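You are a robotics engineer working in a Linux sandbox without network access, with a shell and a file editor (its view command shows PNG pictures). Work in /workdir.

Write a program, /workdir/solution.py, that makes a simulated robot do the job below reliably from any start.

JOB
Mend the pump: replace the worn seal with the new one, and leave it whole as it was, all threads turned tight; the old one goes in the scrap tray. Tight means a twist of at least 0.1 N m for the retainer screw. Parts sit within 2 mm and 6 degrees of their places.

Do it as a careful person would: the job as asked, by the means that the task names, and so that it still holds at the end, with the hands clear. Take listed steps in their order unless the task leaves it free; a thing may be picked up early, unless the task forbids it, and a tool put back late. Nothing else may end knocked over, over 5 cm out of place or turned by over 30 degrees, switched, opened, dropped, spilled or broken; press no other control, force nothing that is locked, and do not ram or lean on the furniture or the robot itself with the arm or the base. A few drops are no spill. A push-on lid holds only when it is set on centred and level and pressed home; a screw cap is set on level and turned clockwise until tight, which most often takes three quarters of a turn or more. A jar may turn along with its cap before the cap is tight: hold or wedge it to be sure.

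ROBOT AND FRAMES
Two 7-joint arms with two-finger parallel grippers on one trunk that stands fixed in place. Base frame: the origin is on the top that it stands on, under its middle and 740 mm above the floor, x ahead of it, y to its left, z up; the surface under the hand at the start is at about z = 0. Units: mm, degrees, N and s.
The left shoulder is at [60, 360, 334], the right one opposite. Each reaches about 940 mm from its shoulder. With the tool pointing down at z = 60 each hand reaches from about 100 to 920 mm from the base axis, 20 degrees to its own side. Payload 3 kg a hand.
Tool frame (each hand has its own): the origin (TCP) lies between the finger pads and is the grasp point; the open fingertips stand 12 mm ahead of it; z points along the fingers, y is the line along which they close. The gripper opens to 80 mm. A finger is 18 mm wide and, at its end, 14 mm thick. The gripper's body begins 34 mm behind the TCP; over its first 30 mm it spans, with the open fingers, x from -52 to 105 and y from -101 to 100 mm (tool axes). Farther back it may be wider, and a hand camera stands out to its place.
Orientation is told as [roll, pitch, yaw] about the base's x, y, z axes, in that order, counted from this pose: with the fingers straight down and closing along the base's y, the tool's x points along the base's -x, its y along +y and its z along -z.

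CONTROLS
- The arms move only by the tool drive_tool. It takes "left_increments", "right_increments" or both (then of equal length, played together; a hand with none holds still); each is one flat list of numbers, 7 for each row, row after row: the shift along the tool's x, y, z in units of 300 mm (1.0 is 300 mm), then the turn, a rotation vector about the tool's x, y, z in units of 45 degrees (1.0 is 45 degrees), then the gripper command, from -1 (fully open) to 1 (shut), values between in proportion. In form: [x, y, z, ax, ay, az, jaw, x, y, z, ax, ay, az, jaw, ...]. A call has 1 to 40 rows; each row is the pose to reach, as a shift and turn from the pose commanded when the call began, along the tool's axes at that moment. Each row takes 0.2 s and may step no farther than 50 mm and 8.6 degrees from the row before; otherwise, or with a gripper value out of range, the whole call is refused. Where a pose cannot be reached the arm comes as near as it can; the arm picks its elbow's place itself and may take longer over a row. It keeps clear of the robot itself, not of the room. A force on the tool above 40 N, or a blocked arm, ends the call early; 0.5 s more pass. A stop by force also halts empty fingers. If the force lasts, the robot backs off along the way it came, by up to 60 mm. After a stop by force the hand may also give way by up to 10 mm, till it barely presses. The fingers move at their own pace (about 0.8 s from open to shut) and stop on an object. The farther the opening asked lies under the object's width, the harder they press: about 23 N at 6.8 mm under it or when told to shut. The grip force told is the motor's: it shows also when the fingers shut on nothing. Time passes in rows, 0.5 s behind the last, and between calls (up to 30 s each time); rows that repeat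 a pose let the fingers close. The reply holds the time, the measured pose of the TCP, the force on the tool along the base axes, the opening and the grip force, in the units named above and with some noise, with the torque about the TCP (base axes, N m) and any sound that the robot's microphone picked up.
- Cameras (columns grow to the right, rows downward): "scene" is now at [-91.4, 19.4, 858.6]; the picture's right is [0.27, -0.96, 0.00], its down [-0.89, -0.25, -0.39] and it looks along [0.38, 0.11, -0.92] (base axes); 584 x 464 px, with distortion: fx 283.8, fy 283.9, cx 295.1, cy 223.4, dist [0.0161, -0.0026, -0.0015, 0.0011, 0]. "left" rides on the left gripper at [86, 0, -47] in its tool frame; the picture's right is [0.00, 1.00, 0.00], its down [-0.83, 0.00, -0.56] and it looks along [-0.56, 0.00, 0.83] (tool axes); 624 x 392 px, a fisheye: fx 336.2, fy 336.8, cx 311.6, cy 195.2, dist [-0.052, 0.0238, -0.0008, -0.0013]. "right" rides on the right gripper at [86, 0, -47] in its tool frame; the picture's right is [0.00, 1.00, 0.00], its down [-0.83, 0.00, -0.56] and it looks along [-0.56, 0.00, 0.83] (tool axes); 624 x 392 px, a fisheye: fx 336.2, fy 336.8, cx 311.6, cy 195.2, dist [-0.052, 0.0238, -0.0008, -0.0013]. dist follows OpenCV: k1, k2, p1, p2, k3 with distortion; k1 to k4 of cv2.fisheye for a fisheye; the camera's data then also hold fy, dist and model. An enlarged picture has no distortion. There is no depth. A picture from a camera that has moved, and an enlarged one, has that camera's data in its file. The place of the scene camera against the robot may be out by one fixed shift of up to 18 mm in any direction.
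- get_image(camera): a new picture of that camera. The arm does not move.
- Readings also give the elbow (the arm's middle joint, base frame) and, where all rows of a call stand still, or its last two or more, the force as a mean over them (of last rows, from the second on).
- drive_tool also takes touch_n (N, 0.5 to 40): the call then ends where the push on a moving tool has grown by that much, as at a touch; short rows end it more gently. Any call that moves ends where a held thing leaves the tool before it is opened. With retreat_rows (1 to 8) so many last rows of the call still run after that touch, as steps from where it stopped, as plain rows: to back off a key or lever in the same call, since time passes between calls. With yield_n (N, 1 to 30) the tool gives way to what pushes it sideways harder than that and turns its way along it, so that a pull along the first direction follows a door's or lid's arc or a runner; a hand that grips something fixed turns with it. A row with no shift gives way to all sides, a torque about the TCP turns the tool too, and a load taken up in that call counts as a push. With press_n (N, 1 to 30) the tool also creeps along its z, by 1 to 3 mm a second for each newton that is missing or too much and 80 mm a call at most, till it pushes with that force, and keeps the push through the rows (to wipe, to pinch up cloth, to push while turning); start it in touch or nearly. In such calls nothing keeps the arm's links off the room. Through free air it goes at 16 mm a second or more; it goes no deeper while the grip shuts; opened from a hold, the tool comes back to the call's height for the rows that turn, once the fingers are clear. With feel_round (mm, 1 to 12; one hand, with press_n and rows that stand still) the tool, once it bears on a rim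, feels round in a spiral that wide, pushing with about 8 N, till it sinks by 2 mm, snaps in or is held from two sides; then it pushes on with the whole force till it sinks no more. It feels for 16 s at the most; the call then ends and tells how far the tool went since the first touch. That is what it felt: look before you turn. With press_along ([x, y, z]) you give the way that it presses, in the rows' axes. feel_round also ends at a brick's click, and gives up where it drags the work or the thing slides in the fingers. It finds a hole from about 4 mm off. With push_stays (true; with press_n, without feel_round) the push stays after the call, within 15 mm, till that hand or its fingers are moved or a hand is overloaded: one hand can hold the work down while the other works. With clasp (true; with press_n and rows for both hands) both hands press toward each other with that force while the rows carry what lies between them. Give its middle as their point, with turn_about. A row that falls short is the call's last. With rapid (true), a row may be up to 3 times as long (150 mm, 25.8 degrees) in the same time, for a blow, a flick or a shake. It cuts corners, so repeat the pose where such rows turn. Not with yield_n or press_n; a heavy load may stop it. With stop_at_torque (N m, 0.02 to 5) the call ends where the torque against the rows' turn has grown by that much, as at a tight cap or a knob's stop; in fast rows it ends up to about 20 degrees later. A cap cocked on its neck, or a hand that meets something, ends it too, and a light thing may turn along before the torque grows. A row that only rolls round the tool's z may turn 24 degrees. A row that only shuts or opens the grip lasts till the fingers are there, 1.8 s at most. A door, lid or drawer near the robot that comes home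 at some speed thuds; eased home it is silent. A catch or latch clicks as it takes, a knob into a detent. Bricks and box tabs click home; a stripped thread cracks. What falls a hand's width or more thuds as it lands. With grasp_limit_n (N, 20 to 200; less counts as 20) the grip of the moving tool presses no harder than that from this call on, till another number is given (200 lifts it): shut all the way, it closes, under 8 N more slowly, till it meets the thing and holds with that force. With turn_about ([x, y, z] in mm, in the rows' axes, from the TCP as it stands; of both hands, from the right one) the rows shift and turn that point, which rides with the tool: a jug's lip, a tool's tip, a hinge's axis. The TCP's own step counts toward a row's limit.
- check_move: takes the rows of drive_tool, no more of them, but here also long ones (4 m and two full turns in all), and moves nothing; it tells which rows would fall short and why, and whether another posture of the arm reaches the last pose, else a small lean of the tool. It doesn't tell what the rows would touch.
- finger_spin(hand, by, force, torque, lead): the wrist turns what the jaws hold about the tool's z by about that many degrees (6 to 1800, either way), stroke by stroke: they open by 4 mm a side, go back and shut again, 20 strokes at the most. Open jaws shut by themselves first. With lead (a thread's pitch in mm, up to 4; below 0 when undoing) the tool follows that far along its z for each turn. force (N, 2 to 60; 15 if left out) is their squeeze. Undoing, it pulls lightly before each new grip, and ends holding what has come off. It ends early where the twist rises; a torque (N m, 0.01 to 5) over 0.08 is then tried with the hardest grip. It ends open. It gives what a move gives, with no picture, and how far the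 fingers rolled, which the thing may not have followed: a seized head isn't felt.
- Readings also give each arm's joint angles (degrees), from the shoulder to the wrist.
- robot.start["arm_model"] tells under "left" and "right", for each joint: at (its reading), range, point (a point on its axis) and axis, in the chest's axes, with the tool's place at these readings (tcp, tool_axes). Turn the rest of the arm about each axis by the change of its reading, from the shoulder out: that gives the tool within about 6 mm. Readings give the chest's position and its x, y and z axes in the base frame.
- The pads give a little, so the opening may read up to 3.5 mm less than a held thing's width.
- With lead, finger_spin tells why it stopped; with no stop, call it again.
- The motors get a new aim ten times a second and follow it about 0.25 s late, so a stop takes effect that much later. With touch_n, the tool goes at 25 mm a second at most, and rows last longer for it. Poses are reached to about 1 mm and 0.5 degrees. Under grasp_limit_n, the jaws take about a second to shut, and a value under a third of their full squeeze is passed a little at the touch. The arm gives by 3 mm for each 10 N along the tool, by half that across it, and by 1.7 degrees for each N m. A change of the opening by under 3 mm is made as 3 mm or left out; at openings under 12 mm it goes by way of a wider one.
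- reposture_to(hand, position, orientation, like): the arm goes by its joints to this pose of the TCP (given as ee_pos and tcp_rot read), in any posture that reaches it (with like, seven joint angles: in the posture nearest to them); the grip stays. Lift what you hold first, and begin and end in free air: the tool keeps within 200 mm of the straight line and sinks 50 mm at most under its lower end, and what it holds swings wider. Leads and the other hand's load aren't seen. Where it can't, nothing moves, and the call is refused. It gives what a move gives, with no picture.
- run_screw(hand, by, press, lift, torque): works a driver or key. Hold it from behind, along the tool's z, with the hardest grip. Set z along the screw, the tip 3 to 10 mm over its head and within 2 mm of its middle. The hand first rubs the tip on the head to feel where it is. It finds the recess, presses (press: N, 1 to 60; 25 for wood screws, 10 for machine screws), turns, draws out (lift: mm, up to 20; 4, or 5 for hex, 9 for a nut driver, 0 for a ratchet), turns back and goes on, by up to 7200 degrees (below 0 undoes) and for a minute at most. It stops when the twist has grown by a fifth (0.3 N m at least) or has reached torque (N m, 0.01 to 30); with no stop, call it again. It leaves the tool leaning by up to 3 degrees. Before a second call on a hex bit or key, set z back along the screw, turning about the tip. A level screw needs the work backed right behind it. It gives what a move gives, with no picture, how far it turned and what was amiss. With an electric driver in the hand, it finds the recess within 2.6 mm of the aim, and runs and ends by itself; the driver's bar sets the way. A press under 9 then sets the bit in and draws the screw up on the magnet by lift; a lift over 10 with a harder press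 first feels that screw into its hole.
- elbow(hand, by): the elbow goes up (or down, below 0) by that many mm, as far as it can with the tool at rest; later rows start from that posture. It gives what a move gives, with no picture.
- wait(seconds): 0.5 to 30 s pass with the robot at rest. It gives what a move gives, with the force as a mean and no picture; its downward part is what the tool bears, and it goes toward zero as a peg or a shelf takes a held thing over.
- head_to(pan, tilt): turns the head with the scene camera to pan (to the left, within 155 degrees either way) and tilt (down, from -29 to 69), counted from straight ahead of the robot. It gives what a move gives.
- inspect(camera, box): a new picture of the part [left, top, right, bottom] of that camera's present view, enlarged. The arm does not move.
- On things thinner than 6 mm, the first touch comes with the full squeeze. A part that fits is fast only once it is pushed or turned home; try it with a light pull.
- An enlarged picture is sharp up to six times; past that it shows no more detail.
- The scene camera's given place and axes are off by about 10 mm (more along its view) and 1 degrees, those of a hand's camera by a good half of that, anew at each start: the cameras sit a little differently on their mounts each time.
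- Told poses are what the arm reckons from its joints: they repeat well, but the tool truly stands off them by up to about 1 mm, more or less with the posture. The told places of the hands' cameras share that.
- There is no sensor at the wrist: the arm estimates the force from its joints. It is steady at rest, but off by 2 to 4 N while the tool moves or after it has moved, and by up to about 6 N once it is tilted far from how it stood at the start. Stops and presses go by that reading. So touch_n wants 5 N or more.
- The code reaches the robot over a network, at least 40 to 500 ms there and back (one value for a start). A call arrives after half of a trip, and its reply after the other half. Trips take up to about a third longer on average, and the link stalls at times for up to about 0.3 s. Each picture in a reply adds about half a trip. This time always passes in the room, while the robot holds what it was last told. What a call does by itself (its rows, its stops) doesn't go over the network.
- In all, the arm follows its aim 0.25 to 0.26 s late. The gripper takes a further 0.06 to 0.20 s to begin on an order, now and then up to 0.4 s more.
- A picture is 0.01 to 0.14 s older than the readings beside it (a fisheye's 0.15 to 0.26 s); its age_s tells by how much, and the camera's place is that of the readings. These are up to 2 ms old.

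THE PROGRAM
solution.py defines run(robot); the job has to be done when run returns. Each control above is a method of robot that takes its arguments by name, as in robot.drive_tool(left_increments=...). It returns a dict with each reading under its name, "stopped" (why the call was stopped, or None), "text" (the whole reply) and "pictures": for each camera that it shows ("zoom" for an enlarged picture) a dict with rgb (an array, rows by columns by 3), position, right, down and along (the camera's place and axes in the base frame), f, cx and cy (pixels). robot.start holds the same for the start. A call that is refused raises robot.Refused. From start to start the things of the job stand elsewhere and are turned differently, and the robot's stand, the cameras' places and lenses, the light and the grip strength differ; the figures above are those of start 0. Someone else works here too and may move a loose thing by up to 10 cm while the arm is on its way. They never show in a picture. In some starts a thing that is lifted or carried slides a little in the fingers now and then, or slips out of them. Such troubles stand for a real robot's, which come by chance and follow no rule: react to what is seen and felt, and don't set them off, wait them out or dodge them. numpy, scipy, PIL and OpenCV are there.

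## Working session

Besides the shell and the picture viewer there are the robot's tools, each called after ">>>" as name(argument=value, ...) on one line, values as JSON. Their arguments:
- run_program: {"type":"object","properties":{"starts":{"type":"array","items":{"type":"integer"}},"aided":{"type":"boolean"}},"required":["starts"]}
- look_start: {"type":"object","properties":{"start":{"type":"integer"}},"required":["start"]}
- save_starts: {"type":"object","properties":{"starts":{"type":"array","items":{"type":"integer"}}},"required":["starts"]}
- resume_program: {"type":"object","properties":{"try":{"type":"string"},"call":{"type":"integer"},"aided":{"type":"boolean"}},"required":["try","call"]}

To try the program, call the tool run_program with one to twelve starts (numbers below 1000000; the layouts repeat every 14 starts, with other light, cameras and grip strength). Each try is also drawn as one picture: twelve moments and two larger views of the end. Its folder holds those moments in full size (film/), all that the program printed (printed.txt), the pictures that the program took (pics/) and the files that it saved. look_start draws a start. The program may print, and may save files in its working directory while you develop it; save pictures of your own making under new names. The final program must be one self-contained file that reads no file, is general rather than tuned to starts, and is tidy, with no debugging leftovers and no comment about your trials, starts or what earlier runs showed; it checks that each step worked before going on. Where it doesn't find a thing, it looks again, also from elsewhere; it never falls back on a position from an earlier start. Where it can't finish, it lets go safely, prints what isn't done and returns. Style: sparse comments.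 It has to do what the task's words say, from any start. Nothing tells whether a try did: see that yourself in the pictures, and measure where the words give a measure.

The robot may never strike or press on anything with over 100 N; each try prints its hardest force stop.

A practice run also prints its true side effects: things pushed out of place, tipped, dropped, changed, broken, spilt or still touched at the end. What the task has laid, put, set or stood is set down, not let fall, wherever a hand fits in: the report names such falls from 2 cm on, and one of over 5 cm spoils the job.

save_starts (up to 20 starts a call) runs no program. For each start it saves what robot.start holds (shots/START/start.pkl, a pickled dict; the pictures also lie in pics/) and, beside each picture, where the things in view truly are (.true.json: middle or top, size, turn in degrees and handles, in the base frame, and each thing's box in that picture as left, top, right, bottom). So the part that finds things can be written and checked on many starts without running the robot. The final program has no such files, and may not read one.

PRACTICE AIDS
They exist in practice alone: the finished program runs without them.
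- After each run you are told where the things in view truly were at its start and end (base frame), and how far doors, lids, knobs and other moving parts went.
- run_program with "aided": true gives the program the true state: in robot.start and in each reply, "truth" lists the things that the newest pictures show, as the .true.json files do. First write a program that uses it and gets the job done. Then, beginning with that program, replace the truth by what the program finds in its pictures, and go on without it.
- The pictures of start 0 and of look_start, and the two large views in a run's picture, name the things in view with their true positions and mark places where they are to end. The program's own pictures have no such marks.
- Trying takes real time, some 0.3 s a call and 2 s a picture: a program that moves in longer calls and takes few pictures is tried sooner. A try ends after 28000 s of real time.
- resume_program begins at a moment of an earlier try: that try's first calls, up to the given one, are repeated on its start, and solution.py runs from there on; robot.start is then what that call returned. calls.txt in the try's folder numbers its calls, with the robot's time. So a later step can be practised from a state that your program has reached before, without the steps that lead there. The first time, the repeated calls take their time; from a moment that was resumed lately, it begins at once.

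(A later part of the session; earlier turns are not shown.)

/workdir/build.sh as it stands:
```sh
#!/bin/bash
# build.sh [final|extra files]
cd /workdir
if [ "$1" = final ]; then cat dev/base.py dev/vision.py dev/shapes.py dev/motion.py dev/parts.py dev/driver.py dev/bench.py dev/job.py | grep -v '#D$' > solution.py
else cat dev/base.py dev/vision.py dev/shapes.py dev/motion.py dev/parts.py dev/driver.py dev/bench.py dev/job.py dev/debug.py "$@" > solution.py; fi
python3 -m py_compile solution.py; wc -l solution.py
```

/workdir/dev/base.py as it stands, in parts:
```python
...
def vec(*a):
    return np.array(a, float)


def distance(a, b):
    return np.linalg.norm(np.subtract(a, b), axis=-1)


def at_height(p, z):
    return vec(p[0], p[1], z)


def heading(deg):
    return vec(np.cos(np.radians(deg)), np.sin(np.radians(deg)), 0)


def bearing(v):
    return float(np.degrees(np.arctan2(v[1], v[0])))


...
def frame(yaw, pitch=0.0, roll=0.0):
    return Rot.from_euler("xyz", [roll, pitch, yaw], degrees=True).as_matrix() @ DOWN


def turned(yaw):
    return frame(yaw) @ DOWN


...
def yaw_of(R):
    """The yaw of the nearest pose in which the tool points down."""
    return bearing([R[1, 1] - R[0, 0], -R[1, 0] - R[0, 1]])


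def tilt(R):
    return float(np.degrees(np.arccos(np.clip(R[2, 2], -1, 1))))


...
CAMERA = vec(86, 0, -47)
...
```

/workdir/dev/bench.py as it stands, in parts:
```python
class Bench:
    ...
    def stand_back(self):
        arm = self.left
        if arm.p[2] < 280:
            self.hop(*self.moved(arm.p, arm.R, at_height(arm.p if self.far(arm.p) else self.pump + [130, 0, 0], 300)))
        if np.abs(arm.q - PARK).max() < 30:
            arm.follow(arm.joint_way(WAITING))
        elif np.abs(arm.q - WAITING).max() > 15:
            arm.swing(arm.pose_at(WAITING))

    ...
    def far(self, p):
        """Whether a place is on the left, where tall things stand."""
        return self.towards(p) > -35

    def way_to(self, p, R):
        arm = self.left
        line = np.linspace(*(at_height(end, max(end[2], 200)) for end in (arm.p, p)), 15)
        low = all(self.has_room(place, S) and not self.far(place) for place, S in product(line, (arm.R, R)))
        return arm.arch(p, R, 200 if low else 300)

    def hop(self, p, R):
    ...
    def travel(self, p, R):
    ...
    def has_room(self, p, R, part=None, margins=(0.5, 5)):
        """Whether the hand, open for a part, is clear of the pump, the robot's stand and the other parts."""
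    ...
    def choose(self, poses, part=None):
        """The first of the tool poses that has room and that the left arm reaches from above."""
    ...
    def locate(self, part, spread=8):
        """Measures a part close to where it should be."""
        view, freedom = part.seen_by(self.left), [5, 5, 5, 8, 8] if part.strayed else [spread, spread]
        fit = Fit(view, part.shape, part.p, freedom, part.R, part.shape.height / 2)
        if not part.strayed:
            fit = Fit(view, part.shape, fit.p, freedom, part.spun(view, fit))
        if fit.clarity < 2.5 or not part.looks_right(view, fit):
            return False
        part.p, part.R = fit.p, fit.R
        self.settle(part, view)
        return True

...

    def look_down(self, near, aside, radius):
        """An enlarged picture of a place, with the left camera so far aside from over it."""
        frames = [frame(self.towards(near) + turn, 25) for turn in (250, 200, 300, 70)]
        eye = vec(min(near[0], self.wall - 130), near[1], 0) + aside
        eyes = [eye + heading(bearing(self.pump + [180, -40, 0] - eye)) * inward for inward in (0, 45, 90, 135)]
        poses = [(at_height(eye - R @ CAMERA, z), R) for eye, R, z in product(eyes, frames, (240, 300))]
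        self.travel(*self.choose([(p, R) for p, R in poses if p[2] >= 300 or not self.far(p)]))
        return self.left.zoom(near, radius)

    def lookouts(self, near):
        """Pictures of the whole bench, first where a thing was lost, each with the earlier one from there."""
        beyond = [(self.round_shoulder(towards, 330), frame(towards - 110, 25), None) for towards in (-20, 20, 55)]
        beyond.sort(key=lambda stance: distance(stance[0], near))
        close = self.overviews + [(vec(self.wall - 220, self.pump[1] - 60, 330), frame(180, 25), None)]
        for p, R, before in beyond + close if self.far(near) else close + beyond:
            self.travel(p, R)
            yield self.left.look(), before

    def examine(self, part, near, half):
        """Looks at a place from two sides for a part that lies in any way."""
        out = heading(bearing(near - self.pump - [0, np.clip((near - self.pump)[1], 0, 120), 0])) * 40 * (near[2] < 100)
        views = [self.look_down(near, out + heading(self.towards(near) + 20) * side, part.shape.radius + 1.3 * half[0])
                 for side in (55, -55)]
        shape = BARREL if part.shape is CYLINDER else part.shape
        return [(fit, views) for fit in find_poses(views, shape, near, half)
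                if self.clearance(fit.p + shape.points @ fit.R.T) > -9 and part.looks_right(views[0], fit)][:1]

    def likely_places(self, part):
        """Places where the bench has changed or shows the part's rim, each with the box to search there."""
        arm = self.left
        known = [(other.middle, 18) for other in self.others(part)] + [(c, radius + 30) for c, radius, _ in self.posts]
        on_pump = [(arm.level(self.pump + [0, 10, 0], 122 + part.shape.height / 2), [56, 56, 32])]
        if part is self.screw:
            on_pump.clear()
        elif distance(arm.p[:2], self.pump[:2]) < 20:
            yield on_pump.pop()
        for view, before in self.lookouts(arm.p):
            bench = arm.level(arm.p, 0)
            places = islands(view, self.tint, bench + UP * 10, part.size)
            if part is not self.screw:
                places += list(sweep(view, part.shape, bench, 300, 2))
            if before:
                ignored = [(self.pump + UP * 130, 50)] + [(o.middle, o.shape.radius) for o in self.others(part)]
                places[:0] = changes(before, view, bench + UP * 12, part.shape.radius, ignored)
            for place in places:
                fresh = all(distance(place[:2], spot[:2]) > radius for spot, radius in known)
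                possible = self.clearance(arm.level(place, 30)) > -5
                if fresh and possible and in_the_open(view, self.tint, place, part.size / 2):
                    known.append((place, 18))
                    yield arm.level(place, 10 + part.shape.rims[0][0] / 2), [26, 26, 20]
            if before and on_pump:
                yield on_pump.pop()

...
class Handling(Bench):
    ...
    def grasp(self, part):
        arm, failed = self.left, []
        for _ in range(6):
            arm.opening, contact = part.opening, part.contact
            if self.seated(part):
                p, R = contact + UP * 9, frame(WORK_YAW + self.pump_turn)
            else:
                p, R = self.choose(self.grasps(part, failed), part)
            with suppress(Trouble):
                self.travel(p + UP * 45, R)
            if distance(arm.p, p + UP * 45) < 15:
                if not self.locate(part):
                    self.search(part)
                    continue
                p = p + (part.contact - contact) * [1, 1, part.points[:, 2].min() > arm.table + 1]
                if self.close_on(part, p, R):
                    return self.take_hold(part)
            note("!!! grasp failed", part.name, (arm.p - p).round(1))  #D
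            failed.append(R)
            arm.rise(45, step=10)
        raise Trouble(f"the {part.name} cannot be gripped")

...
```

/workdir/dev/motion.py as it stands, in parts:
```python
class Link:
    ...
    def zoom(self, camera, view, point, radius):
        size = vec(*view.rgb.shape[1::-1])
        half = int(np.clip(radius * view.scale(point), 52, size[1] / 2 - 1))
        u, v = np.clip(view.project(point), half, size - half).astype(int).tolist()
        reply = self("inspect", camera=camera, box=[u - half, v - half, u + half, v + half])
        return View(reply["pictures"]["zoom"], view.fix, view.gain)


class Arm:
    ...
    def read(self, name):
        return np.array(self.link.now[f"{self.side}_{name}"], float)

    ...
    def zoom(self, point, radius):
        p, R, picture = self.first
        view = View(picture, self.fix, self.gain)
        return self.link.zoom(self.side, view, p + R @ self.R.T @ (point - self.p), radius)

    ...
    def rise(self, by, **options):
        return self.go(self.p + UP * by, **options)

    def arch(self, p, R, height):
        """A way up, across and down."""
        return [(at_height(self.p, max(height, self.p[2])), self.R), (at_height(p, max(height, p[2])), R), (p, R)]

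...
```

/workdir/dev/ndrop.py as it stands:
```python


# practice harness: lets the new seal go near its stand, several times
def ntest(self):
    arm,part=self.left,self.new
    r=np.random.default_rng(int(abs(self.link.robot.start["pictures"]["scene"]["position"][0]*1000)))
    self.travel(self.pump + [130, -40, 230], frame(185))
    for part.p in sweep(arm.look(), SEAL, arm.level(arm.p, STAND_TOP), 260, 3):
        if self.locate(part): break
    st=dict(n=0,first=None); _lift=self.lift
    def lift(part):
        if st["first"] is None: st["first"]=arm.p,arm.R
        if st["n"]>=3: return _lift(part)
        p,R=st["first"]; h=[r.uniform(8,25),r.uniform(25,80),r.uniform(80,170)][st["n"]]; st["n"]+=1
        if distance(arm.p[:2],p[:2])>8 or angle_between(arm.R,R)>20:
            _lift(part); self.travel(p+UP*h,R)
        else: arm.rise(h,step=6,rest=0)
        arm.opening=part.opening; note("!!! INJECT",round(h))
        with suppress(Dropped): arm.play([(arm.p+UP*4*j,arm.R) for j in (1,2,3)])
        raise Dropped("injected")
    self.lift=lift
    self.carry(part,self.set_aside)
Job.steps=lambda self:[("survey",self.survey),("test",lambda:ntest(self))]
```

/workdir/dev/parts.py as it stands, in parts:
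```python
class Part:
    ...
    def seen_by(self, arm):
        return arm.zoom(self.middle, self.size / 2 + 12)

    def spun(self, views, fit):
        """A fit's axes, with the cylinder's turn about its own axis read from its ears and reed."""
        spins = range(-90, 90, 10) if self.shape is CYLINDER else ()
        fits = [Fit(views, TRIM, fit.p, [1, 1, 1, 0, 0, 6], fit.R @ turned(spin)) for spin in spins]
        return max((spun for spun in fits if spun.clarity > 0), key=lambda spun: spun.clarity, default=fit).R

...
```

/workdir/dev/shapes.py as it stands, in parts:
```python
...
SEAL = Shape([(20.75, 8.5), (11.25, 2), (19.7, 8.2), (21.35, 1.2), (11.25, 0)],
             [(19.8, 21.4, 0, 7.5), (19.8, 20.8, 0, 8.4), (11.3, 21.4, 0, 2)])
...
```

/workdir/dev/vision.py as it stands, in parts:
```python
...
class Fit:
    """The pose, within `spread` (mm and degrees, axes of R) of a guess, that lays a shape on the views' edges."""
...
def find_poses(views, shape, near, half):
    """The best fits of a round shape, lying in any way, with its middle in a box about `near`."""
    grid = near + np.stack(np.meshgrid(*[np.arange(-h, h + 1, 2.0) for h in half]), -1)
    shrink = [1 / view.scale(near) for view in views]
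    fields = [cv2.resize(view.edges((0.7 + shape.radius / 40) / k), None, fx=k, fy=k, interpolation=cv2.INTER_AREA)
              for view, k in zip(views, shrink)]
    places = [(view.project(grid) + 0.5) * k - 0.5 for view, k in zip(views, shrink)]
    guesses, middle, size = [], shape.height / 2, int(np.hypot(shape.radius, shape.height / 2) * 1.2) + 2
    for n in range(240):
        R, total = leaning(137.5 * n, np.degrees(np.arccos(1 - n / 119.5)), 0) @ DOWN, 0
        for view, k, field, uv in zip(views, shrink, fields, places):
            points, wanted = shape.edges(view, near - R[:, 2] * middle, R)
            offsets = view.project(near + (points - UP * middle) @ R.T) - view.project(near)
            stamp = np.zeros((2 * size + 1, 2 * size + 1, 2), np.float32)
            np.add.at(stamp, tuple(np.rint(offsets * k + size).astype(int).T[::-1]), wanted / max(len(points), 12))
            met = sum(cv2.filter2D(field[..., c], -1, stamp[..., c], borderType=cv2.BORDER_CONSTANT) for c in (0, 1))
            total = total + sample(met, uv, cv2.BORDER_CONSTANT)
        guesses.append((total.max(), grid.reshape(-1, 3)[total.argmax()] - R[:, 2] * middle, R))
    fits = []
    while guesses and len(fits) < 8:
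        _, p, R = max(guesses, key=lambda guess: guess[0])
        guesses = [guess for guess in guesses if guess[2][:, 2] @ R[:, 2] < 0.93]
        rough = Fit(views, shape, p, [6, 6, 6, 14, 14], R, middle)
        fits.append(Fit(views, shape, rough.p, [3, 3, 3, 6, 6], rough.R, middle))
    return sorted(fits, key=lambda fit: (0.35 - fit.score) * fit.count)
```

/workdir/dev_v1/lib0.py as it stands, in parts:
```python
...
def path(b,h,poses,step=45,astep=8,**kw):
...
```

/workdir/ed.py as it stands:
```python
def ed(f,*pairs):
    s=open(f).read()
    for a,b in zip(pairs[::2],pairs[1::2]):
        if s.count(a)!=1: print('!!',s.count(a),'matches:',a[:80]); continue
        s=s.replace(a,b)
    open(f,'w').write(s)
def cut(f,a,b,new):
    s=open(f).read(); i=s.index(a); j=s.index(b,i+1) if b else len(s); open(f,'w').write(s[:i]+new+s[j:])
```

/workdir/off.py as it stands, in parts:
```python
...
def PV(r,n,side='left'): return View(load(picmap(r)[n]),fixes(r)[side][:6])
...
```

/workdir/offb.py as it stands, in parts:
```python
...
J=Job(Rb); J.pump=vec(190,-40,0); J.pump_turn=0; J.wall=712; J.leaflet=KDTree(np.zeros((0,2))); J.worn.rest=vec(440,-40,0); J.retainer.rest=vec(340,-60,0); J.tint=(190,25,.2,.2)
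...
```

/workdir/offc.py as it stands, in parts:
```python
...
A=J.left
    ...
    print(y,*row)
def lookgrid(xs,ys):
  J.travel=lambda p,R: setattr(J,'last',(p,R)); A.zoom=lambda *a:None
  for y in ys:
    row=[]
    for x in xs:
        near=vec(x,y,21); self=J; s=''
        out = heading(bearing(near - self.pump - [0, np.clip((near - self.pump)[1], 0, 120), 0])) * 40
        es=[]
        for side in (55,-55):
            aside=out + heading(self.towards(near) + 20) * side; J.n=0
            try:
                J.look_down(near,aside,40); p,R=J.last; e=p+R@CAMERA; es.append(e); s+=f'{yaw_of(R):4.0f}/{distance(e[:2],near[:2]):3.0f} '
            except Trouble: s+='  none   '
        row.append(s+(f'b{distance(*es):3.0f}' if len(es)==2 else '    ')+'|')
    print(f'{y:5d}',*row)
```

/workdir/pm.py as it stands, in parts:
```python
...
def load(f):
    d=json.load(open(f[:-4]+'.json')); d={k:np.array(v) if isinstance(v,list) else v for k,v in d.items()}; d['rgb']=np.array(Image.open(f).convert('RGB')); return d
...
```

>>> resume_program(try="047_start7007", call=301)

```text
start 7007: the program ran to its end; ended at 595 s after 1 calls; force stops 0; side effects: none; picture: runs/063_start7007/film.png
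truly, at the start (base frame, mm): new seal middle [250.0, -260.0, 20.0], turned -90.0 degrees; finned cylinder middle [190.0, -40.0, 134.0], turned -90.0 degrees; scrap tray top [250.0, 600.0, 4.0], turned -180.0 degrees; cup seal leaflet middle [454.0, 336.0, 133.0], turned -80.0 degrees; electric cross screwdriver middle [211.0, 390.0, 159.0], turned -90.0 degrees; way bar (green end pushed in: it drives in; red: o middle [216.0, 390.0, 108.0], slid to -5.0 (shut -5.0, open 5.0)
truly, at the end (base frame, mm): seal retainer middle [341.0, -60.0, 8.0], turned -90.0 degrees; finned cylinder middle [190.0, -41.0, 134.0], turned -91.0 degrees; worn seal middle [250.0, 598.0, 8.0], turned 148.0 degrees; scrap tray top [250.0, 600.0, 4.0], turned -180.0 degrees; cup seal leaflet middle [454.0, 336.0, 133.0], turned -80.0 degrees; electric cross screwdriver middle [208.0, 389.0, 159.0], turned -91.0 degrees
truly, parts that move: way bar (green end pushed in: it drives in; red: o slides from -5 (shut) to 5 (open) mm: -5 at the start, -5 to 5 on the way, -5 at the end; electric cross screwdriver shaft turns from 0 (shut) to 360 (open) degrees: 5922.9 at the start, 3748.2 to 5922.9 on the way, 3887.9 at the end
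```

```bash
cd /workdir; cat off.py; cat pm.py; grep -h "fit.*SEAL 5" runs/061_*/log.txt
```

```text
import pickle
exec(open('/workdir/dev/base.py').read()); exec(open('/workdir/dev/motion.py').read())
class Rb: start=pickle.load(open('/workdir/shots/0/start.pkl','rb'))
link=Link(Rb); L,Rt=Arm(link,'left'),Arm(link,'right')
np.set_printoptions(suppress=True,precision=1,linewidth=150)
exec(open('/workdir/dev/vision.py').read())
from mont import mont
def shots(r): return pickle.load(open(f'/workdir/runs/{r}/shots.pkl','rb'))
def u8(x): return (np.clip(x,0,1)*255).astype(np.uint8)
def TT(s,name):
    t=s['truth'][name]; return vec(*(t.get('centre') or t['top']))
R12=[f'012_start{k}' for k in (0,1,2,7,11,12)]
FIX=pickle.load(open('/workdir/dev/fix.pkl','rb'))
def VW(r,s): return View(s['pic'],FIX[r,s['side']][:6])
exec(open('/workdir/dev/shapes.py').read())
def overlay(v,shape,f,col=(0,255,0),im=None):
    im=u8(np.sqrt(v.rgb)).copy() if im is None else im; P,_=shape.visible(f.R.T@(v.eye-f.p))
    for u in v.project(f.p+P@f.R.T): cv2.circle(im,tuple(int(round(a)) for a in np.clip(u,-9999,9999)),1,col,-1)
    return im
from scipy.ndimage import maximum_filter
def accum(items,rs,zs,arcs=((-176,176),(-95,95),(85,275)),top=10):
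    for arc in arcs:
        A=0
        for v,p,R in items:
            fld=cv2.GaussianBlur(edge_field(v.blurred(1.2)),(0,0),1.2)*3
            a=np.radians(bearing(R.T@(v.eye-p))+np.linspace(*arc,48))
            d=np.c_[np.cos(a),np.sin(a),0*a]@R.T; t=np.c_[-np.sin(a),np.cos(a),0*a]@R.T
            P=p+rs[None,:,None,None]*d+zs[:,None,None,None]*R[:,2]
            uv=v.project(P); w=v.project(P+t*.1)-uv; db=2*np.arctan2(w[...,0],-w[...,1])
            m=sample(fld,uv); A=A+(m[...,0]*np.cos(db)+m[...,1]*np.sin(db)).mean(-1)/len(items)
        pk=sorted(np.argwhere(A==maximum_filter(A,5)),key=lambda p:-A[tuple(p)])[:top]
        print(arc,len(items),' '.join(f'({rs[j]:.2f},{zs[i]:.1f}){A[i,j]:.2f}' for i,j in pk))
from pm import picmap,load
import re,glob
def fixes(r): return {m.group(1):np.array(eval(m.group(2))) for m in re.finditer(r'cal (\w+) (\[.*?\])',open(f'/workdir/runs/{r}/log.txt').read())}
def PV(r,n,side='left'): return View(load(picmap(r)[n]),fixes(r)[side][:6])
def SV(s): return View(s['pic'],s['fix'])
def pairs():
    P={}
    for k in (0,1,3,4,5,6):
        S=[s for s in shots(f'021_start{k}') if s['tag']=='pair']
        for a,b in zip(S[::2],S[1::2]): P[k,a['name']]=([SV(a),SV(b)],a['truth'][a['name']])
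    return P
import sys,glob,re,json,numpy as np
from PIL import Image
from mont import mont
def picmap(r):
    ns=[int(m.group(1)) for l in open(f'/workdir/runs/{r}/log.txt') for m in [re.match(r'(\d+) (inspect|get_image) (left|right|scene)',l)] if m]
    fs=sorted(glob.glob(f'/workdir/runs/{r}/pics/*.png'),key=lambda f:int(f.split('/')[-1].split('_')[0]))
    return dict(zip(ns,fs[len(fs)-len(ns):]))
def load(f):
    d=json.load(open(f[:-4]+'.json')); d={k:np.array(v) if isinstance(v,list) else v for k,v in d.items()}; d['rgb']=np.array(Image.open(f).convert('RGB')); return d
if __name__=='__main__':
    fs=[]
    for a in sys.argv[3:]:
        r,ns=a.split(':'); m=picmap(r); fs+=[m[int(n)][9:] for n in ns.split(',')]
    mont(fs,'pics/m.png',int(sys.argv[1]),float(sys.argv[2]))
   fit102 SEAL 5 [ 199.8 -311.3   17.5] [ 1.   0.2 -0.3] tilt 5 yaw -0.0 score 0.68
   fit126 SEAL 5 [ 201.4 -311.3   15.9] [ 1.6 -0.1 -1.6] tilt 0 yaw -0.1 score 0.69
   fit190 SEAL 5 [ 174.2 -323.    16.5] [-0.7 -2.1 -4.7] tilt 31 yaw -11.4 score 0.26
   fit75 SEAL 5 [ 249.1 -258.2   15.9] [ 0.1  2.5 -0.2] tilt 10 yaw -2.7 score 0.56
   fit104 SEAL 5 [ 277.7 -251.    10.1] [-0.3 -0.2  1.3] tilt 28 yaw -2.1 score 0.72
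   fit141 SEAL 5 [ 212.4 -234.8   12.8] [ 1.8  1.7 -0.6] tilt 173 yaw 70.6 score 0.7
   fit152 SEAL 5 [449.9  -4.8 352.2] [-0.2  0.3  2.8] tilt 102 yaw -175.1 score 0.48
   fit188 SEAL 5 [448.5 -38.8   0.5] [ 0.  -1.7 -1. ] tilt 0 yaw 0.3 score 0.74
   fit92 SEAL 5 [ 249.3 -314.    12.3] [-0.1 -2.8  3. ] tilt 7 yaw -0.6 score 0.43
   fit125 SEAL 5 [ 192.7 -180.8    8.7] [1.5 0.5 0.1] tilt 179 yaw 5.3 score 0.64
   fit146 SEAL 5 [ 192.2 -180.5    8.3] [-0.5  0.2 -0.2] tilt 178 yaw 5.3 score 0.82
   fit168 SEAL 5 [ 192.3 -180.3    8.9] [0.2 0.1 0.3] tilt 179 yaw 5.3 score 0.68
   fit205 SEAL 5 [ 192.9 -181.1    9.2] [ 0.8 -0.5  0.6] tilt 178 yaw 5.3 score 0.7
   fit78 SEAL 5 [ 250.9 -260.4   17.4] [-0.3  0.7 -1. ] tilt 0 yaw -0.2 score 0.75
   fit107 SEAL 5 [ 279.2 -252.7   10.8] [ 0.5 -0.5  1.9] tilt 28 yaw -2.2 score 0.73
   fit143 SEAL 5 [ 175.8 -291.1    9.8] [0.5 0.5 0.1] tilt 179 yaw 4.6 score 0.67
   fit154 SEAL 5 [448.5  -6.6 357.6] [-1.2 -0.1 10.5] tilt 125 yaw -161.8 score 0.38
   fit190 SEAL 5 [446.  -42.3   1.5] [ 0.4 -0.9  0.3] tilt 0 yaw -0.3 score 0.76
   fit100 SEAL 5 [ 249.5 -308.5   16.5] [0.5 1.1 4.2] tilt 0 yaw -0.1 score 0.69
   fit162 SEAL 5 [ 274.  -305.4   10.6] [0.1 0.6 1.6] tilt 31 yaw 1.1 score 0.74
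```

```bash
cd /workdir; python3 - <<'E'
exec(open('off.py').read())
import glob
for r in sorted(glob.glob('runs/061_*')):
    r=r[5:]
    for f in pickle.load(open(f'runs/{r}/fits.pkl','rb')):
        if f['shape']=='SEAL' and list(f['spread'])==[5,5,5,8,8]:
            v=PV(r,f['n']); out=[]
            for sp in ([5,5,5,8,8],[9,9,12,16,16]):
                g=Fit(v,SEAL,f['p'],sp,*f['args']); out.append(f"{g.p.round(1)} t{tilt(g.R):.0f} s{g.score:.2f} c{g.clarity:.1f}")
            g=Fit(v,SEAL,g.p,[3,3,3,6,6],g.R,f['args'][1]); out.append(f"{g.p.round(1)} t{tilt(g.R):.0f} s{g.score:.2f}")
            print(r[9:],f['n'],*out,sep=' | ')
E
python3 pm.py 4 0.45 061_start26:190,147,184 061_start8402:92,125,118 061_start8400:75,104 2>&1 | tail -1
```

```text
26 | 102 | [ 199.6 -311.4   18.1] t8 s0.66 c6.5 | [ 199.7 -311.3   17.6] t4 s0.68 c6.7 | [ 199.7 -311.3   17.5] t4 s0.69
26 | 126 | [ 201.6 -311.3   16. ] t1 s0.69 c6.9 | [ 201.4 -311.3   15.9] t0 s0.69 c6.8 | [ 201.6 -311.3   16. ] t1 s0.69
26 | 190 | [ 178.9 -322.2   18.1] t31 s0.25 c1.0 | [ 173.1 -323.9    9.7] t27 s0.44 c3.0 | [ 171.8 -324.     9.3] t26 s0.50
8400 | 75 | [ 249.1 -258.3   15.9] t10 s0.57 c5.3 | [ 250.2 -261.4   18.3] t7 s0.71 c7.1 | [ 250.2 -261.5   18.4] t7 s0.73
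8400 | 104 | [ 277.9 -251.    10.2] t28 s0.72 c7.2 | [ 278.  -251.    10.2] t28 s0.72 c7.3 | [ 277.7 -251.    10.1] t28 s0.73
8400 | 141 | [ 212.3 -234.8   12.8] t173 s0.70 c5.0 | [ 212.4 -234.8   12.8] t173 s0.69 c4.9 | [ 212.4 -234.8   12.9] t173 s0.69
8400 | 188 | [448.5 -38.8   0.5] t0 s0.74 c7.5 | [448.5 -38.8   0.4] t0 s0.74 c7.5 | [448.6 -38.9   0.7] t0 s0.74
8402 | 92 | [ 249.4 -314.    12.3] t7 s0.43 c3.6 | [ 249.5 -310.4   16.3] t0 s0.68 c6.7 | [ 249.5 -310.4   16.3] t0 s0.72
8402 | 125 | [ 192.7 -180.7    8.6] t179 s0.64 c4.5 | [ 192.6 -180.9    8.8] t179 s0.63 c4.5 | [ 192.6 -180.9    8.8] t180 s0.64
8402 | 146 | [ 192.2 -180.5    8.3] t179 s0.82 c5.8 | [ 192.1 -180.4    8.7] t179 s0.82 c5.8 | [ 192.2 -180.5    8.2] t178 s0.81
8402 | 168 | [ 192.4 -180.2    8.9] t180 s0.68 c4.9 | [ 192.5 -180.1    9.1] t180 s0.68 c4.9 | [ 192.4 -180.2    9. ] t180 s0.68
8402 | 205 | [ 193.  -181.2    9.3] t178 s0.70 c5.4 | [ 192.7 -180.9    9. ] t178 s0.70 c5.4 | [ 192.9 -181.1    9.1] t178 s0.71
8405 | 78 | [ 250.9 -260.5   17.3] t0 s0.75 c7.7 | [ 250.9 -260.4   17.3] t0 s0.75 c7.7 | [ 250.9 -260.5   17.2] t0 s0.76
8405 | 107 | [ 279.4 -252.6   10.8] t28 s0.73 c7.3 | [ 279.4 -252.7   10.9] t28 s0.73 c7.3 | [ 279.4 -252.6   10.9] t27 s0.73
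8405 | 143 | [ 176.1 -291.    10. ] t180 s0.66 c5.1 | [ 175.9 -291.     9.9] t180 s0.66 c5.1 | [ 176.  -291.     9.9] t179 s0.67
8405 | 190 | [446.1 -42.4   1.6] t0 s0.76 c7.8 | [446.  -42.2   1.4] t0 s0.76 c7.7 | [446.  -42.2   1.5] t0 s0.76
8411 | 100 | [ 249.6 -308.4   16.7] t0 s0.69 c6.9 | [ 249.4 -308.6   16.5] t0 s0.69 c6.9 | [ 249.6 -308.3   16.7] t0 s0.70
8411 | 162 | [ 274.1 -305.4   10.6] t31 s0.74 c7.6 | [ 274.2 -305.5   10.7] t31 s0.74 c7.5 | [ 274.2 -305.4   10.7] t31 s0.75
KeyError: 147
```

```bash
cd /workdir; timeout 570 python3 - <<'E'
exec(open('off.py').read())
import glob,os
n=0
for r in sorted(glob.glob('runs/0[345]*')):
    r=r[5:]
    if not os.path.exists(f'runs/{r}/fits.pkl'): continue
    for f in pickle.load(open(f'runs/{r}/fits.pkl','rb')):
        if list(f['spread'])==[5,5,5,8,8] and f['shape'] in ('CYLINDER','RETAINER','SCREW','SEAL'):
          try:
            v=PV(r,f['n']); S=globals()[f['shape']]
            a=Fit(v,S,f['p'],[5,5,5,8,8],*f['args']); g=Fit(v,S,f['p'],[9,9,12,16,16],*f['args']); g=Fit(v,S,g.p,[3,3,3,6,6],g.R,f['args'][1]); n+=1
            if distance(a.p,g.p)>1.5 or a.R[:,2]@g.R[:,2]<0.997:
                print(r,f['n'],f['shape'],*[f"{x.p.round(1)} t{tilt(x.R):.0f} s{x.score:.2f}" for x in (a,g)],sep=' | ')
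          except Exception as e: pass
print(n)
E
```

```text
3
```

```bash
cd /workdir; timeout 570 python3 - <<'E'
exec(open('off.py').read())
import glob,os,collections
C=collections.Counter()
for r in sorted(glob.glob('runs/0[2345]*')):
    r=r[5:]
    if not os.path.exists(f'runs/{r}/fits.pkl'): continue
    for f in pickle.load(open(f'runs/{r}/fits.pkl','rb')):
        if len(f['spread'])==5: C[r[:3],tuple(np.round(f['spread']).tolist()),os.path.exists(f'runs/{r}/pics') and len(os.listdir(f'runs/{r}/pics'))>0]+=1
for k,v in C.items():
    if k[1][3] in (8,): print(k,v)
E
```

```text
('055', (5, 5, 5, 8, 8), True) 3
```

```bash
cd /workdir; timeout 570 python3 - <<'E'
exec(open('off.py').read())
import glob,os,collections
C=collections.Counter()
for r in sorted(glob.glob('runs/0[2345]*')):
    r=r[5:]
    if not os.path.exists(f'runs/{r}/fits.pkl'): continue
    for f in pickle.load(open(f'runs/{r}/fits.pkl','rb')):
        if len(f['spread'])>=3: C[tuple(np.round(f['spread']).tolist()),f['shape']]+=1
print(C)
E
```

```text
Counter({((1, 1, 1, 0, 0, 6), 'TRIM'): 1944, ((6, 6, 6, 14, 14), 'BARREL'): 528, ((3, 3, 3, 6, 6), 'BARREL'): 528, ((8, 8, 0, 0, 0, 8), 'CYLINDER'): 457, ((6, 6, 6, 14, 14), 'RETAINER'): 448, ((3, 3, 3, 6, 6), 'RETAINER'): 448, ((2, 2, 1), 'LIP'): 360, ((6, 6, 6, 14, 14), 'SEAL'): 328, ((3, 3, 3, 6, 6), 'SEAL'): 328, ((8, 8, 0, 0, 0, 0), 'RETAINER'): 297, ((6, 6, 6, 14, 14), 'SCREW'): 272, ((3, 3, 3, 6, 6), 'SCREW'): 272, ((8, 8, 0, 0, 0, 0), 'SEAL'): 244, ((2, 2, 2, 3, 3, 16), 'CYLINDER'): 186, ((20, 20, 0, 0, 0, 8), 'TRAY'): 107, ((3, 3, 0, 0, 0, 0), 'SEAL'): 90, ((3, 3, 0, 0, 0, 0), 'RETAINER'): 89, ((7.0, 7.0, 7.0, 10.0, 10.0, 0.0), 'SEAL'): 80, ((7.0, 7.0, 8.0, 10.0, 10.0, 0.0), 'RETAINER'): 79, ((4, 4, 0, 0, 0, 0), 'SEAL'): 78, ((3, 3,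 0, 0, 0, 8), 'CYLINDER'): 73, ((7.0, 7.0, 12.0, 10.0, 10.0, 8.0), 'CYLINDER'): 73, ((4, 4, 0, 0, 0, 0), 'RETAINER'): 70, ((4, 4, 0, 0, 0, 8), 'CYLINDER'): 65, ((5, 5, 5, 8, 8, 8), 'CYLINDER'): 43, ((5, 5, 5, 8, 8, 0), 'RETAINER'): 36, ((5, 5, 5, 8, 8, 0), 'SEAL'): 28, ((7.0, 7.0, 7.0, 10.0, 10.0), 'SEAL'): 12, ((7.0, 7.0, 8.0, 10.0, 10.0), 'RETAINER'): 12, ((7.0, 7.0, 12.0, 10.0, 10.0), 'CYLINDER'): 12, ((3, 3, 0, 0, 0, 10), 'CYLINDER'): 11, ((7, 7, 6, 10, 10, 10), 'CYLINDER'): 11, ((7, 7, 6, 10, 10, 0), 'SEAL'): 10, ((7, 7, 6, 10, 10, 0), 'RETAINER'): 10, ((5, 5, 5, 8, 8, 0), 'SCREW'): 5, ((5, 5, 5, 8, 8), 'CYLINDER'): 3, ((3, 3, 0, 0, 0, 0), 'SCREW'): 1, ((7.0, 7.0, 9.0, 10.0, 10.0, 0.0), 'SCREW'): 1})
```

```bash
cd /workdir; timeout 570 python3 - <<'E'
exec(open('off.py').read())
import glob,os
n=0
for r in sorted(glob.glob('runs/0[345]*')):
    r=r[5:]
    if not os.path.exists(f'runs/{r}/fits.pkl'): continue
    for f in pickle.load(open(f'runs/{r}/fits.pkl','rb')):
        if list(f['spread'])[:5]==[5,5,5,8,8] and f['shape'] in ('CYLINDER','RETAINER','SCREW','SEAL'):
          try:
            v=PV(r,f['n']); S=globals()[f['shape']]
            a=Fit(v,S,f['p'],[5,5,5,8,8],*f['args']); g=Fit(v,S,f['p'],[9,9,12,16,16],*f['args']); g=Fit(v,S,g.p,[3,3,3,6,6],g.R,f['args'][1]); n+=1
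            if distance(a.p,g.p)>1.5 or a.R[:,2]@g.R[:,2]<0.997:
                print(r,f['n'],f['shape'],*[f"{x.p.round(1)} t{tilt(x.R):.0f} s{x.score:.2f}" for x in (a,g)],sep=' | ')
          except Exception as e: pass
print(n)
E
```

```text
032_start5 | 288 | SEAL | [449.7 -37.6   0.5] t2 s0.04 | [450.9 -50.1 -10. ] t11 s0.05
032_start7 | 351 | RETAINER | [ 249.6 -260.8   18.7] t163 s0.27 | [ 248.1 -263.9   15.9] t172 s0.33
034_start2 | 212 | RETAINER | [ 335.9 -104.2    4. ] t8 s0.05 | [ 344.1 -115.8   -6.3] t11 s0.06
034_start2 | 479 | SCREW | [390.4 531.   37.6] t166 s0.83 | [390.6 531.   51.1] t171 s1.14
035_start3 | 405 | RETAINER | [343.7 -55.2   3.2] t9 s0.17 | [346.6 -50.3  -1.4] t7 s0.52
035_start3 | 573 | SCREW | [464.3 -33.8   9.1] t108 s0.46 | [464.  -33.7   1.2] t84 s0.74
035_start3 | 619 | SCREW | [429.1 -50.8   2. ] t80 s0.53 | [429.9 -50.3   1. ] t88 s0.47
036_start131 | 110 | CYLINDER | [ 236.5 -223.1   59. ] t150 s0.11 | [ 244.1 -214.6   64.9] t166 s0.16
045_start182 | 318 | CYLINDER | [ 428.  -172.4    1.4] t8 s0.03 | [ 421.8 -158.    11.6] t14 s0.05
95
```

```bash
cd /workdir; python3 - <<'E'
from ed import *
s=open('dev/bench.py').read()
a=s.index('    def look_down('); b=s.index('    def lookouts(')
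s=s[:a]+'''    def look_down(self, near, radius):
        """Enlarged pictures of a place from two sides, with the hand turned the same way so that its errors cancel."""
        out = heading(bearing(near - self.pump - [0, np.clip((near - self.pump)[1], 0, 120), 0])) * 40 * (near[2] < 100)
        over, towards = vec(min(near[0], self.wall - 130), near[1], 0) + out, self.towards(near)
        inward, across = heading(bearing(self.pump + [180, -40, 0] - over)), heading(towards + 20) * 110
        eyes = [over + across / 2 + inward * by for by in (0, 45, 90, 135)]
        frames = [frame(towards + turn, 25) for turn in (250, 200, 300, 70)]
        for _ in range(2):
            poses = [(at_height(eye - R @ CAMERA, z), R) for eye, R, z in product(eyes, frames, (240, 300))]
            p, R = self.choose([(p, R) for p, R in poses if p[2] >= 300 or not self.far(p)])
            self.travel(p, R)
            yield self.left.zoom(near, radius)
            eyes, frames = [p + R @ CAMERA + turned(turn) @ across for turn in range(0, 360, 20)], [R]
            eyes.sort(key=lambda eye: distance(eye, over))

'''+s[b:]
open('dev/bench.py','w').write(s)
ed('dev/bench.py','''        out = heading(bearing(near - self.pump - [0, np.clip((near - self.pump)[1], 0, 120), 0])) * 40 * (near[2] < 100)
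        views = [self.look_down(near, out + heading(self.towards(near) + 20) * side, part.shape.radius + 1.3 * half[0])
                 for side in (55, -55)]
''','''        views = list(self.look_down(near, part.shape.radius + 1.3 * half[0]))
''','''        view, freedom = part.seen_by(self.left), [5, 5, 5, 8, 8] if part.strayed else [spread, spread]
        fit = Fit(view, part.shape, part.p, freedom, part.R, part.shape.height / 2)
        if not part.strayed:
            fit = Fit(view, part.shape, fit.p, freedom, part.spun(view, fit))
''','''        view, middle = part.seen_by(self.left), part.shape.height / 2
        wide, narrow = ([9, 9, 12, 16, 16], [3, 3, 3, 6, 6]) if part.strayed else ([spread, spread],) * 2
        fit = Fit(view, part.shape, part.p, wide, part.R, middle)
        fit = Fit(view, part.shape, fit.p, narrow, fit.R if part.strayed else part.spun(view, fit), middle)
''','''        low = all(self.has_room(place, S) and not self.far(place) for place, S in product(line, (arm.R, R)))
        return arm.arch(p, R, 200 if low else 300)
''','''        high = any(self.far(place) or not self.has_room(place, S) and self.has_room(at_height(place, 300), S)
                   for place, S in product(line, (arm.R, R)))
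        return arm.arch(p, R, 300 if high else 200)
''','''        for view, before in self.lookouts(arm.p):
''','''        for view, before in self.lookouts(lost):
''','''        arm = self.left
        known = [(other.middle''','''        arm, lost = self.left, self.left.p
        known = [(other.middle''','''        elif distance(arm.p[:2], self.pump[:2]) < 20:
''','''        elif distance(lost[:2], self.pump[:2]) < 20:
''','''            for place in places:
''','''            for place in sorted(places, key=lambda place: distance(place[:2], lost[:2]) > 90):
''','''        for _ in range(6):
            arm.opening, contact = part.opening, part.contact
''','''        for _ in range(9):
            arm.opening, contact, axis = part.opening, part.contact, part.R[:, 2]
''','''                p = p + (part.contact - contact)''','''                if abs(part.contact[2] - contact[2]) > 4 or part.R[:, 2] @ axis < 0.99:
                    continue
                p = p + (part.contact - contact)''','''            failed.append(R)
            arm.rise(45, step=10)
''','''            failed.append(R)
            arm.rise(max(p[2] + 45 - arm.p[2], 0), step=10)
''')
ed('dev/vision.py','''            stamp = np.zeros((2 * size + 1, 2 * size + 1, 2), np.float32)
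            np.add.at(stamp, tuple(np.rint(offsets * k + size).astype(int).T[::-1]), wanted / max(len(points), 12))
''','''            columns, rows = np.rint(offsets * k + size).clip(0, 2 * size).astype(int).T
            stamp = np.zeros((2 * size + 1, 2 * size + 1, 2), np.float32)
            np.add.at(stamp, (rows, columns), wanted / max(len(points), 12))
''')
s=open('offc.py').read(); s=s[:s.index('def lookgrid')]+'''def lookgrid(xs,ys,z=21):
  J.travel=lambda p,R: setattr(J,'last',(p,R)); A.zoom=lambda *a:J.last
  for y in ys:
    row=[]
    for x in xs:
        near=vec(x,y,z); J.n=0; s=''
        try:
            for p,R in J.look_down(near,40):
                e=p+R@CAMERA; d=(near-e)@R; down=np.degrees(np.arctan2(d@[-.83,0,-.56],d@[-.56,0,.83])); side=np.degrees(np.arctan2(d[1],d@[-.56,0,.83])); s+=f'{down:3.0f},{side:3.0f} '
            s=f'{yaw_of(R):4.0f}:'+s
        except Trouble: s='none'
        row.append(f'{s:21s}|')
    print(f'{y:5d}',*row)
'''
open('offc.py','w').write(s)
E
./build.sh; timeout 570 python3 - <<'E'
exec(open('offc.py').read())
lookgrid([130,200,250,320,450,650],[-420,-360,-310,-260,-150,0,150,250,400,600,720])
lookgrid([190],[-30],126)
J.pump=vec(140,-90,0);lookgrid([140],[-80],126)
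E
```

```text
1757 solution.py
 -420 none                 | none                 |  124: -8, 16   8,  3 |  128:  8, -2 -11,  5 |  137:  2,  3  -9,-15 |  147:-25,  3 -28,-19 |
 -360 none                 |  121: -5, 18  15, 17 |  125: -2, 11  13, -3 |  130:  8, -2 -11,  5 |  138:  9, -1 -12, -1 |  149:-18, -1 -22,-22 |
 -310  -14:-24,  1 -11,-15 |  122:  1, 11 -20, 12 |  126:  4,  4 -17,  4 | -179:  1,-15  -7,  4 |  140:  9, -1 -12, -1 |  151:-11, -4 -26,-18 |
 -260  -14:-25,  2  -7, -9 |   -7:-17, 16  -4, -1 |  127:  5,  5 -15, -2 | -177:  1,-14  -6,  5 | -168:  2,-14 -11,  2 |  154: -2, -6 -23, -6 |
 -150  -12:-14, 15  -0, -1 |  125:  8, -4  -8, 10 | -180: -0,-12 -12,  1 | -173:  3,-13 -11,  2 | -163:  3,-13 -10,  3 | -151: -8, -7 -21, 10 |
    0   -9: -8,  9  -2, -9 |  131:  6,  6   1, 21 | -172:  5, -9  -3,  9 | -164:  5,-10  -8,  6 | -153:  4,-11  -9,  5 | -141: -6, -5 -20, 12 |
  150   -2:-10,  2 -11,-18 | -166: -1, -1  19, -4 | -158:  4, -4 -13,  5 | -149:  5, -8  -8,  8 | -138:  2, -9  -9,  4 | -180: -5,  1 -22,  1 |
  250 -117: -6, -4   7,-14 |  -98: -3,-10 -14,  9 |  -90: -5,-11  -1,  6 | -133:  3, -6 -12,  3 | -126:  2, -9  -9,  4 | -171: -5,  3 -22,  3 |
  400  100:-21,  7 -27,-10 |  -44: -6,-13 -15,  2 |  -48: -7,-14  -4,  4 | -101:  3, -8 -12,  1 | -104:  2, -9  -9,  4 | -156: -4,  6 -21,  6 |
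  600  -36:  1,-11 -10,  2 |  -50:  1,-11 -10,  3 |  -58:  2,-10 -10,  3 |  -67:  2,-10 -10,  3 |  -78:  2,-10 -10,  3 | -138: -2,  8 -19,  8 |
  720  -31:  0,-12 -11,  2 |  -41:  1,-11 -11,  2 |  -48:  1,-11 -10,  2 |  -56:  1,-11 -10,  2 |  -67:  1,-11 -10,  2 | -129: -1,  9 -18,  9 |
  -30 -132:-12,-16  17, -5 |
  -80  -10:-19, 13  -1, -9 |
```

```bash
cd /workdir; ./build.sh dev/ndrop.py
```

```text
1780 solution.py
```

>>> run_program(starts=[8402,8412,8411,26,8401,8403], aided=true)

```text
start 8402: the program ran to its end; ended at 224 s after 140 calls; force stops 0; side effects: none; picture: runs/064_start8402/film.png
truly, at the start (base frame, mm): new seal middle [250.0, -310.0, 20.0], turned -90.0 degrees; finned cylinder middle [190.0, -90.0, 134.0], turned -90.0 degrees; cup seal leaflet middle [473.0, 410.0, 133.0], turned -89.0 degrees
truly, at the end (base frame, mm): new seal middle [445.0, -93.0, 4.0], turned -142.0 degrees; finned cylinder middle [190.0, -90.0, 134.0], turned -90.0 degrees; returned twin pump middle [181.0, -30.0, 120.0], turned -90.0 degrees; cross screwdriver middle [162.0, -285.0, 15.0], turned -90.0 degrees
The pump is mended.

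start 8412: the program ran to its end; ended at 183 s after 90 calls; force stops 0; side effects: none; picture: runs/064_start8412/film.png
truly, at the start (base frame, mm): new seal middle [200.0, -310.0, 20.0], turned -90.0 degrees; finned cylinder middle [140.0, -90.0, 134.0], turned -90.0 degrees; cup seal leaflet middle [404.0, 323.0, 133.0], turned -104.0 degrees; electric cross screwdriver middle [199.0, 333.0, 159.0], turned -101.0 degrees; tool block middle [201.0, 332.0, 35.0], turned -104.0 degrees
truly, at the end (base frame, mm): new seal middle [393.0, -90.0, 4.0], turned -148.0 degrees; finned cylinder middle [140.0, -90.0, 134.0], turned -90.0 degrees; scrap tray top [200.0, 550.0, 4.0], turned -180.0 degrees; cup seal leaflet middle [404.0, 323.0, 133.0], turned -104.0 degrees; electric cross screwdriver middle [199.0, 333.0, 159.0], turned -101.0 degrees
Stopped: the left arm falls short. Not done: test.

start 8411: the program ran to its end; ended at 369 s after 224 calls; force stops 0; side effects: none; picture: runs/064_start8411/film.png
truly, at the start (base frame, mm): new seal middle [250.0, -310.0, 20.0], turned -90.0 degrees; finned cylinder middle [190.0, -90.0, 134.0], turned -90.0 degrees; scrap tray top [250.0, 550.0, 4.0], turned -180.0 degrees; cup seal leaflet middle [522.0, 214.0, 133.0], turned -77.0 degrees; electric cross screwdriver middle [211.0, 340.0, 159.0], turned -90.0 degrees; tool block middle [210.0, 340.0, 35.0], turned -90.0 degrees; returned twin pump middle [181.0, -30.0, 120.0], turned -90.0 degrees
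truly, at the end (base frame, mm): new seal middle [444.0, -90.0, 4.0], turned -91.0 degrees; finned cylinder middle [190.0, -90.0, 134.0], turned -90.0 degrees; returned twin pump middle [181.0, -30.0, 120.0], turned -90.0 degrees; cup seal leaflet middle [522.0, 214.0, 133.0], turned -77.0 degrees; cross screwdriver middle [39.0, -181.0, 15.0], turned -83.0 degrees
truly, parts that move: way bar (green end pushed in: it drives in; red: o slides from -5 (shut) to 5 (open) mm: -5 at the start, -5 to -5 on the way, -5 at the end; electric cross screwdriver shaft turns from 0 (shut) to 360 (open) degrees: -0 at the start, -0 to -0 on the way, -0 at the end
The pump is mended.

start 26: the program ran to its end; ended at 246 s after 125 calls; force stops 1, the hardest at 40 N; side effects: none; picture: runs/064_start26/film.png
truly, at the start (base frame, mm): new seal middle [200.0, -310.0, 20.0], turned -90.0 degrees; finned cylinder middle [140.0, -90.0, 134.0], turned -90.0 degrees; cup seal leaflet middle [404.0, 323.0, 133.0], turned -104.0 degrees
truly, at the end (base frame, mm): new seal middle [394.0, -90.0, 4.0], turned -151.0 degrees; finned cylinder middle [139.0, -89.0, 134.0], turned -90.0 degrees; scrap tray top [200.0, 550.0, 4.0], turned -180.0 degrees; cup seal leaflet middle [404.0, 323.0, 133.0], turned -104.0 degrees; electric cross screwdriver middle [199.0, 333.0, 159.0], turned -101.0 degrees
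Stopped: the left arm falls short. Not done: test.

start 8401: the program ran to its end; ended at 240 s after 140 calls; force stops 0; side effects: none; picture: runs/064_start8401/film.png
truly, at the start (base frame, mm): new seal middle [250.0, -260.0, 20.0], turned -90.0 degrees; finned cylinder middle [190.0, -40.0, 134.0], turned -90.0 degrees; scrap tray top [250.0, 600.0, 4.0], turned -180.0 degrees; cup seal leaflet middle [497.0, 444.0, 133.0], turned -79.0 degrees; electric cross screwdriver middle [211.0, 390.0, 159.0], turned -90.0 degrees
truly, at the end (base frame, mm): new seal middle [445.0, -40.0, 4.0], turned 172.0 degrees; finned cylinder middle [190.0, -40.0, 134.0], turned -90.0 degrees; returned twin pump middle [181.0, 20.0, 120.0], turned -90.0 degrees; cross screwdriver middle [132.0, -203.0, 15.0], turned -65.0 degrees
The pump is mended.

start 8403: the program ran to its end; ended at 325 s after 186 calls; force stops 0; side effects: none; picture: runs/064_start8403/film.png
truly, at the start (base frame, mm): new seal middle [250.0, -260.0, 20.0], turned -90.0 degrees; finned cylinder middle [190.0, -40.0, 134.0], turned -90.0 degrees; scrap tray top [250.0, 600.0, 4.0], turned -180.0 degrees; cup seal leaflet middle [492.0, 430.0, 133.0], turned -96.0 degrees; electric cross screwdriver middle [211.0, 390.0, 159.0], turned -90.0 degrees
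truly, at the end (base frame, mm): new seal middle [444.0, -39.0, 4.0], turned -143.0 degrees; finned cylinder middle [190.0, -40.0, 134.0], turned -90.0 degrees; returned twin pump middle [181.0, 20.0, 120.0], turned -90.0 degrees; cross screwdriver middle [180.0, -251.0, 15.0], turned -89.0 degrees
truly, parts that move: way bar (green end pushed in: it drives in; red: o slides from -5 (shut) to 5 (open) mm: -5 at the start, -5 to -5 on the way, -5 at the end; electric cross screwdriver shaft turns from 0 (shut) to 360 (open) degrees: -0 at the start, -0 to -0 on the way, -0 at the end
The pump is mended.
```

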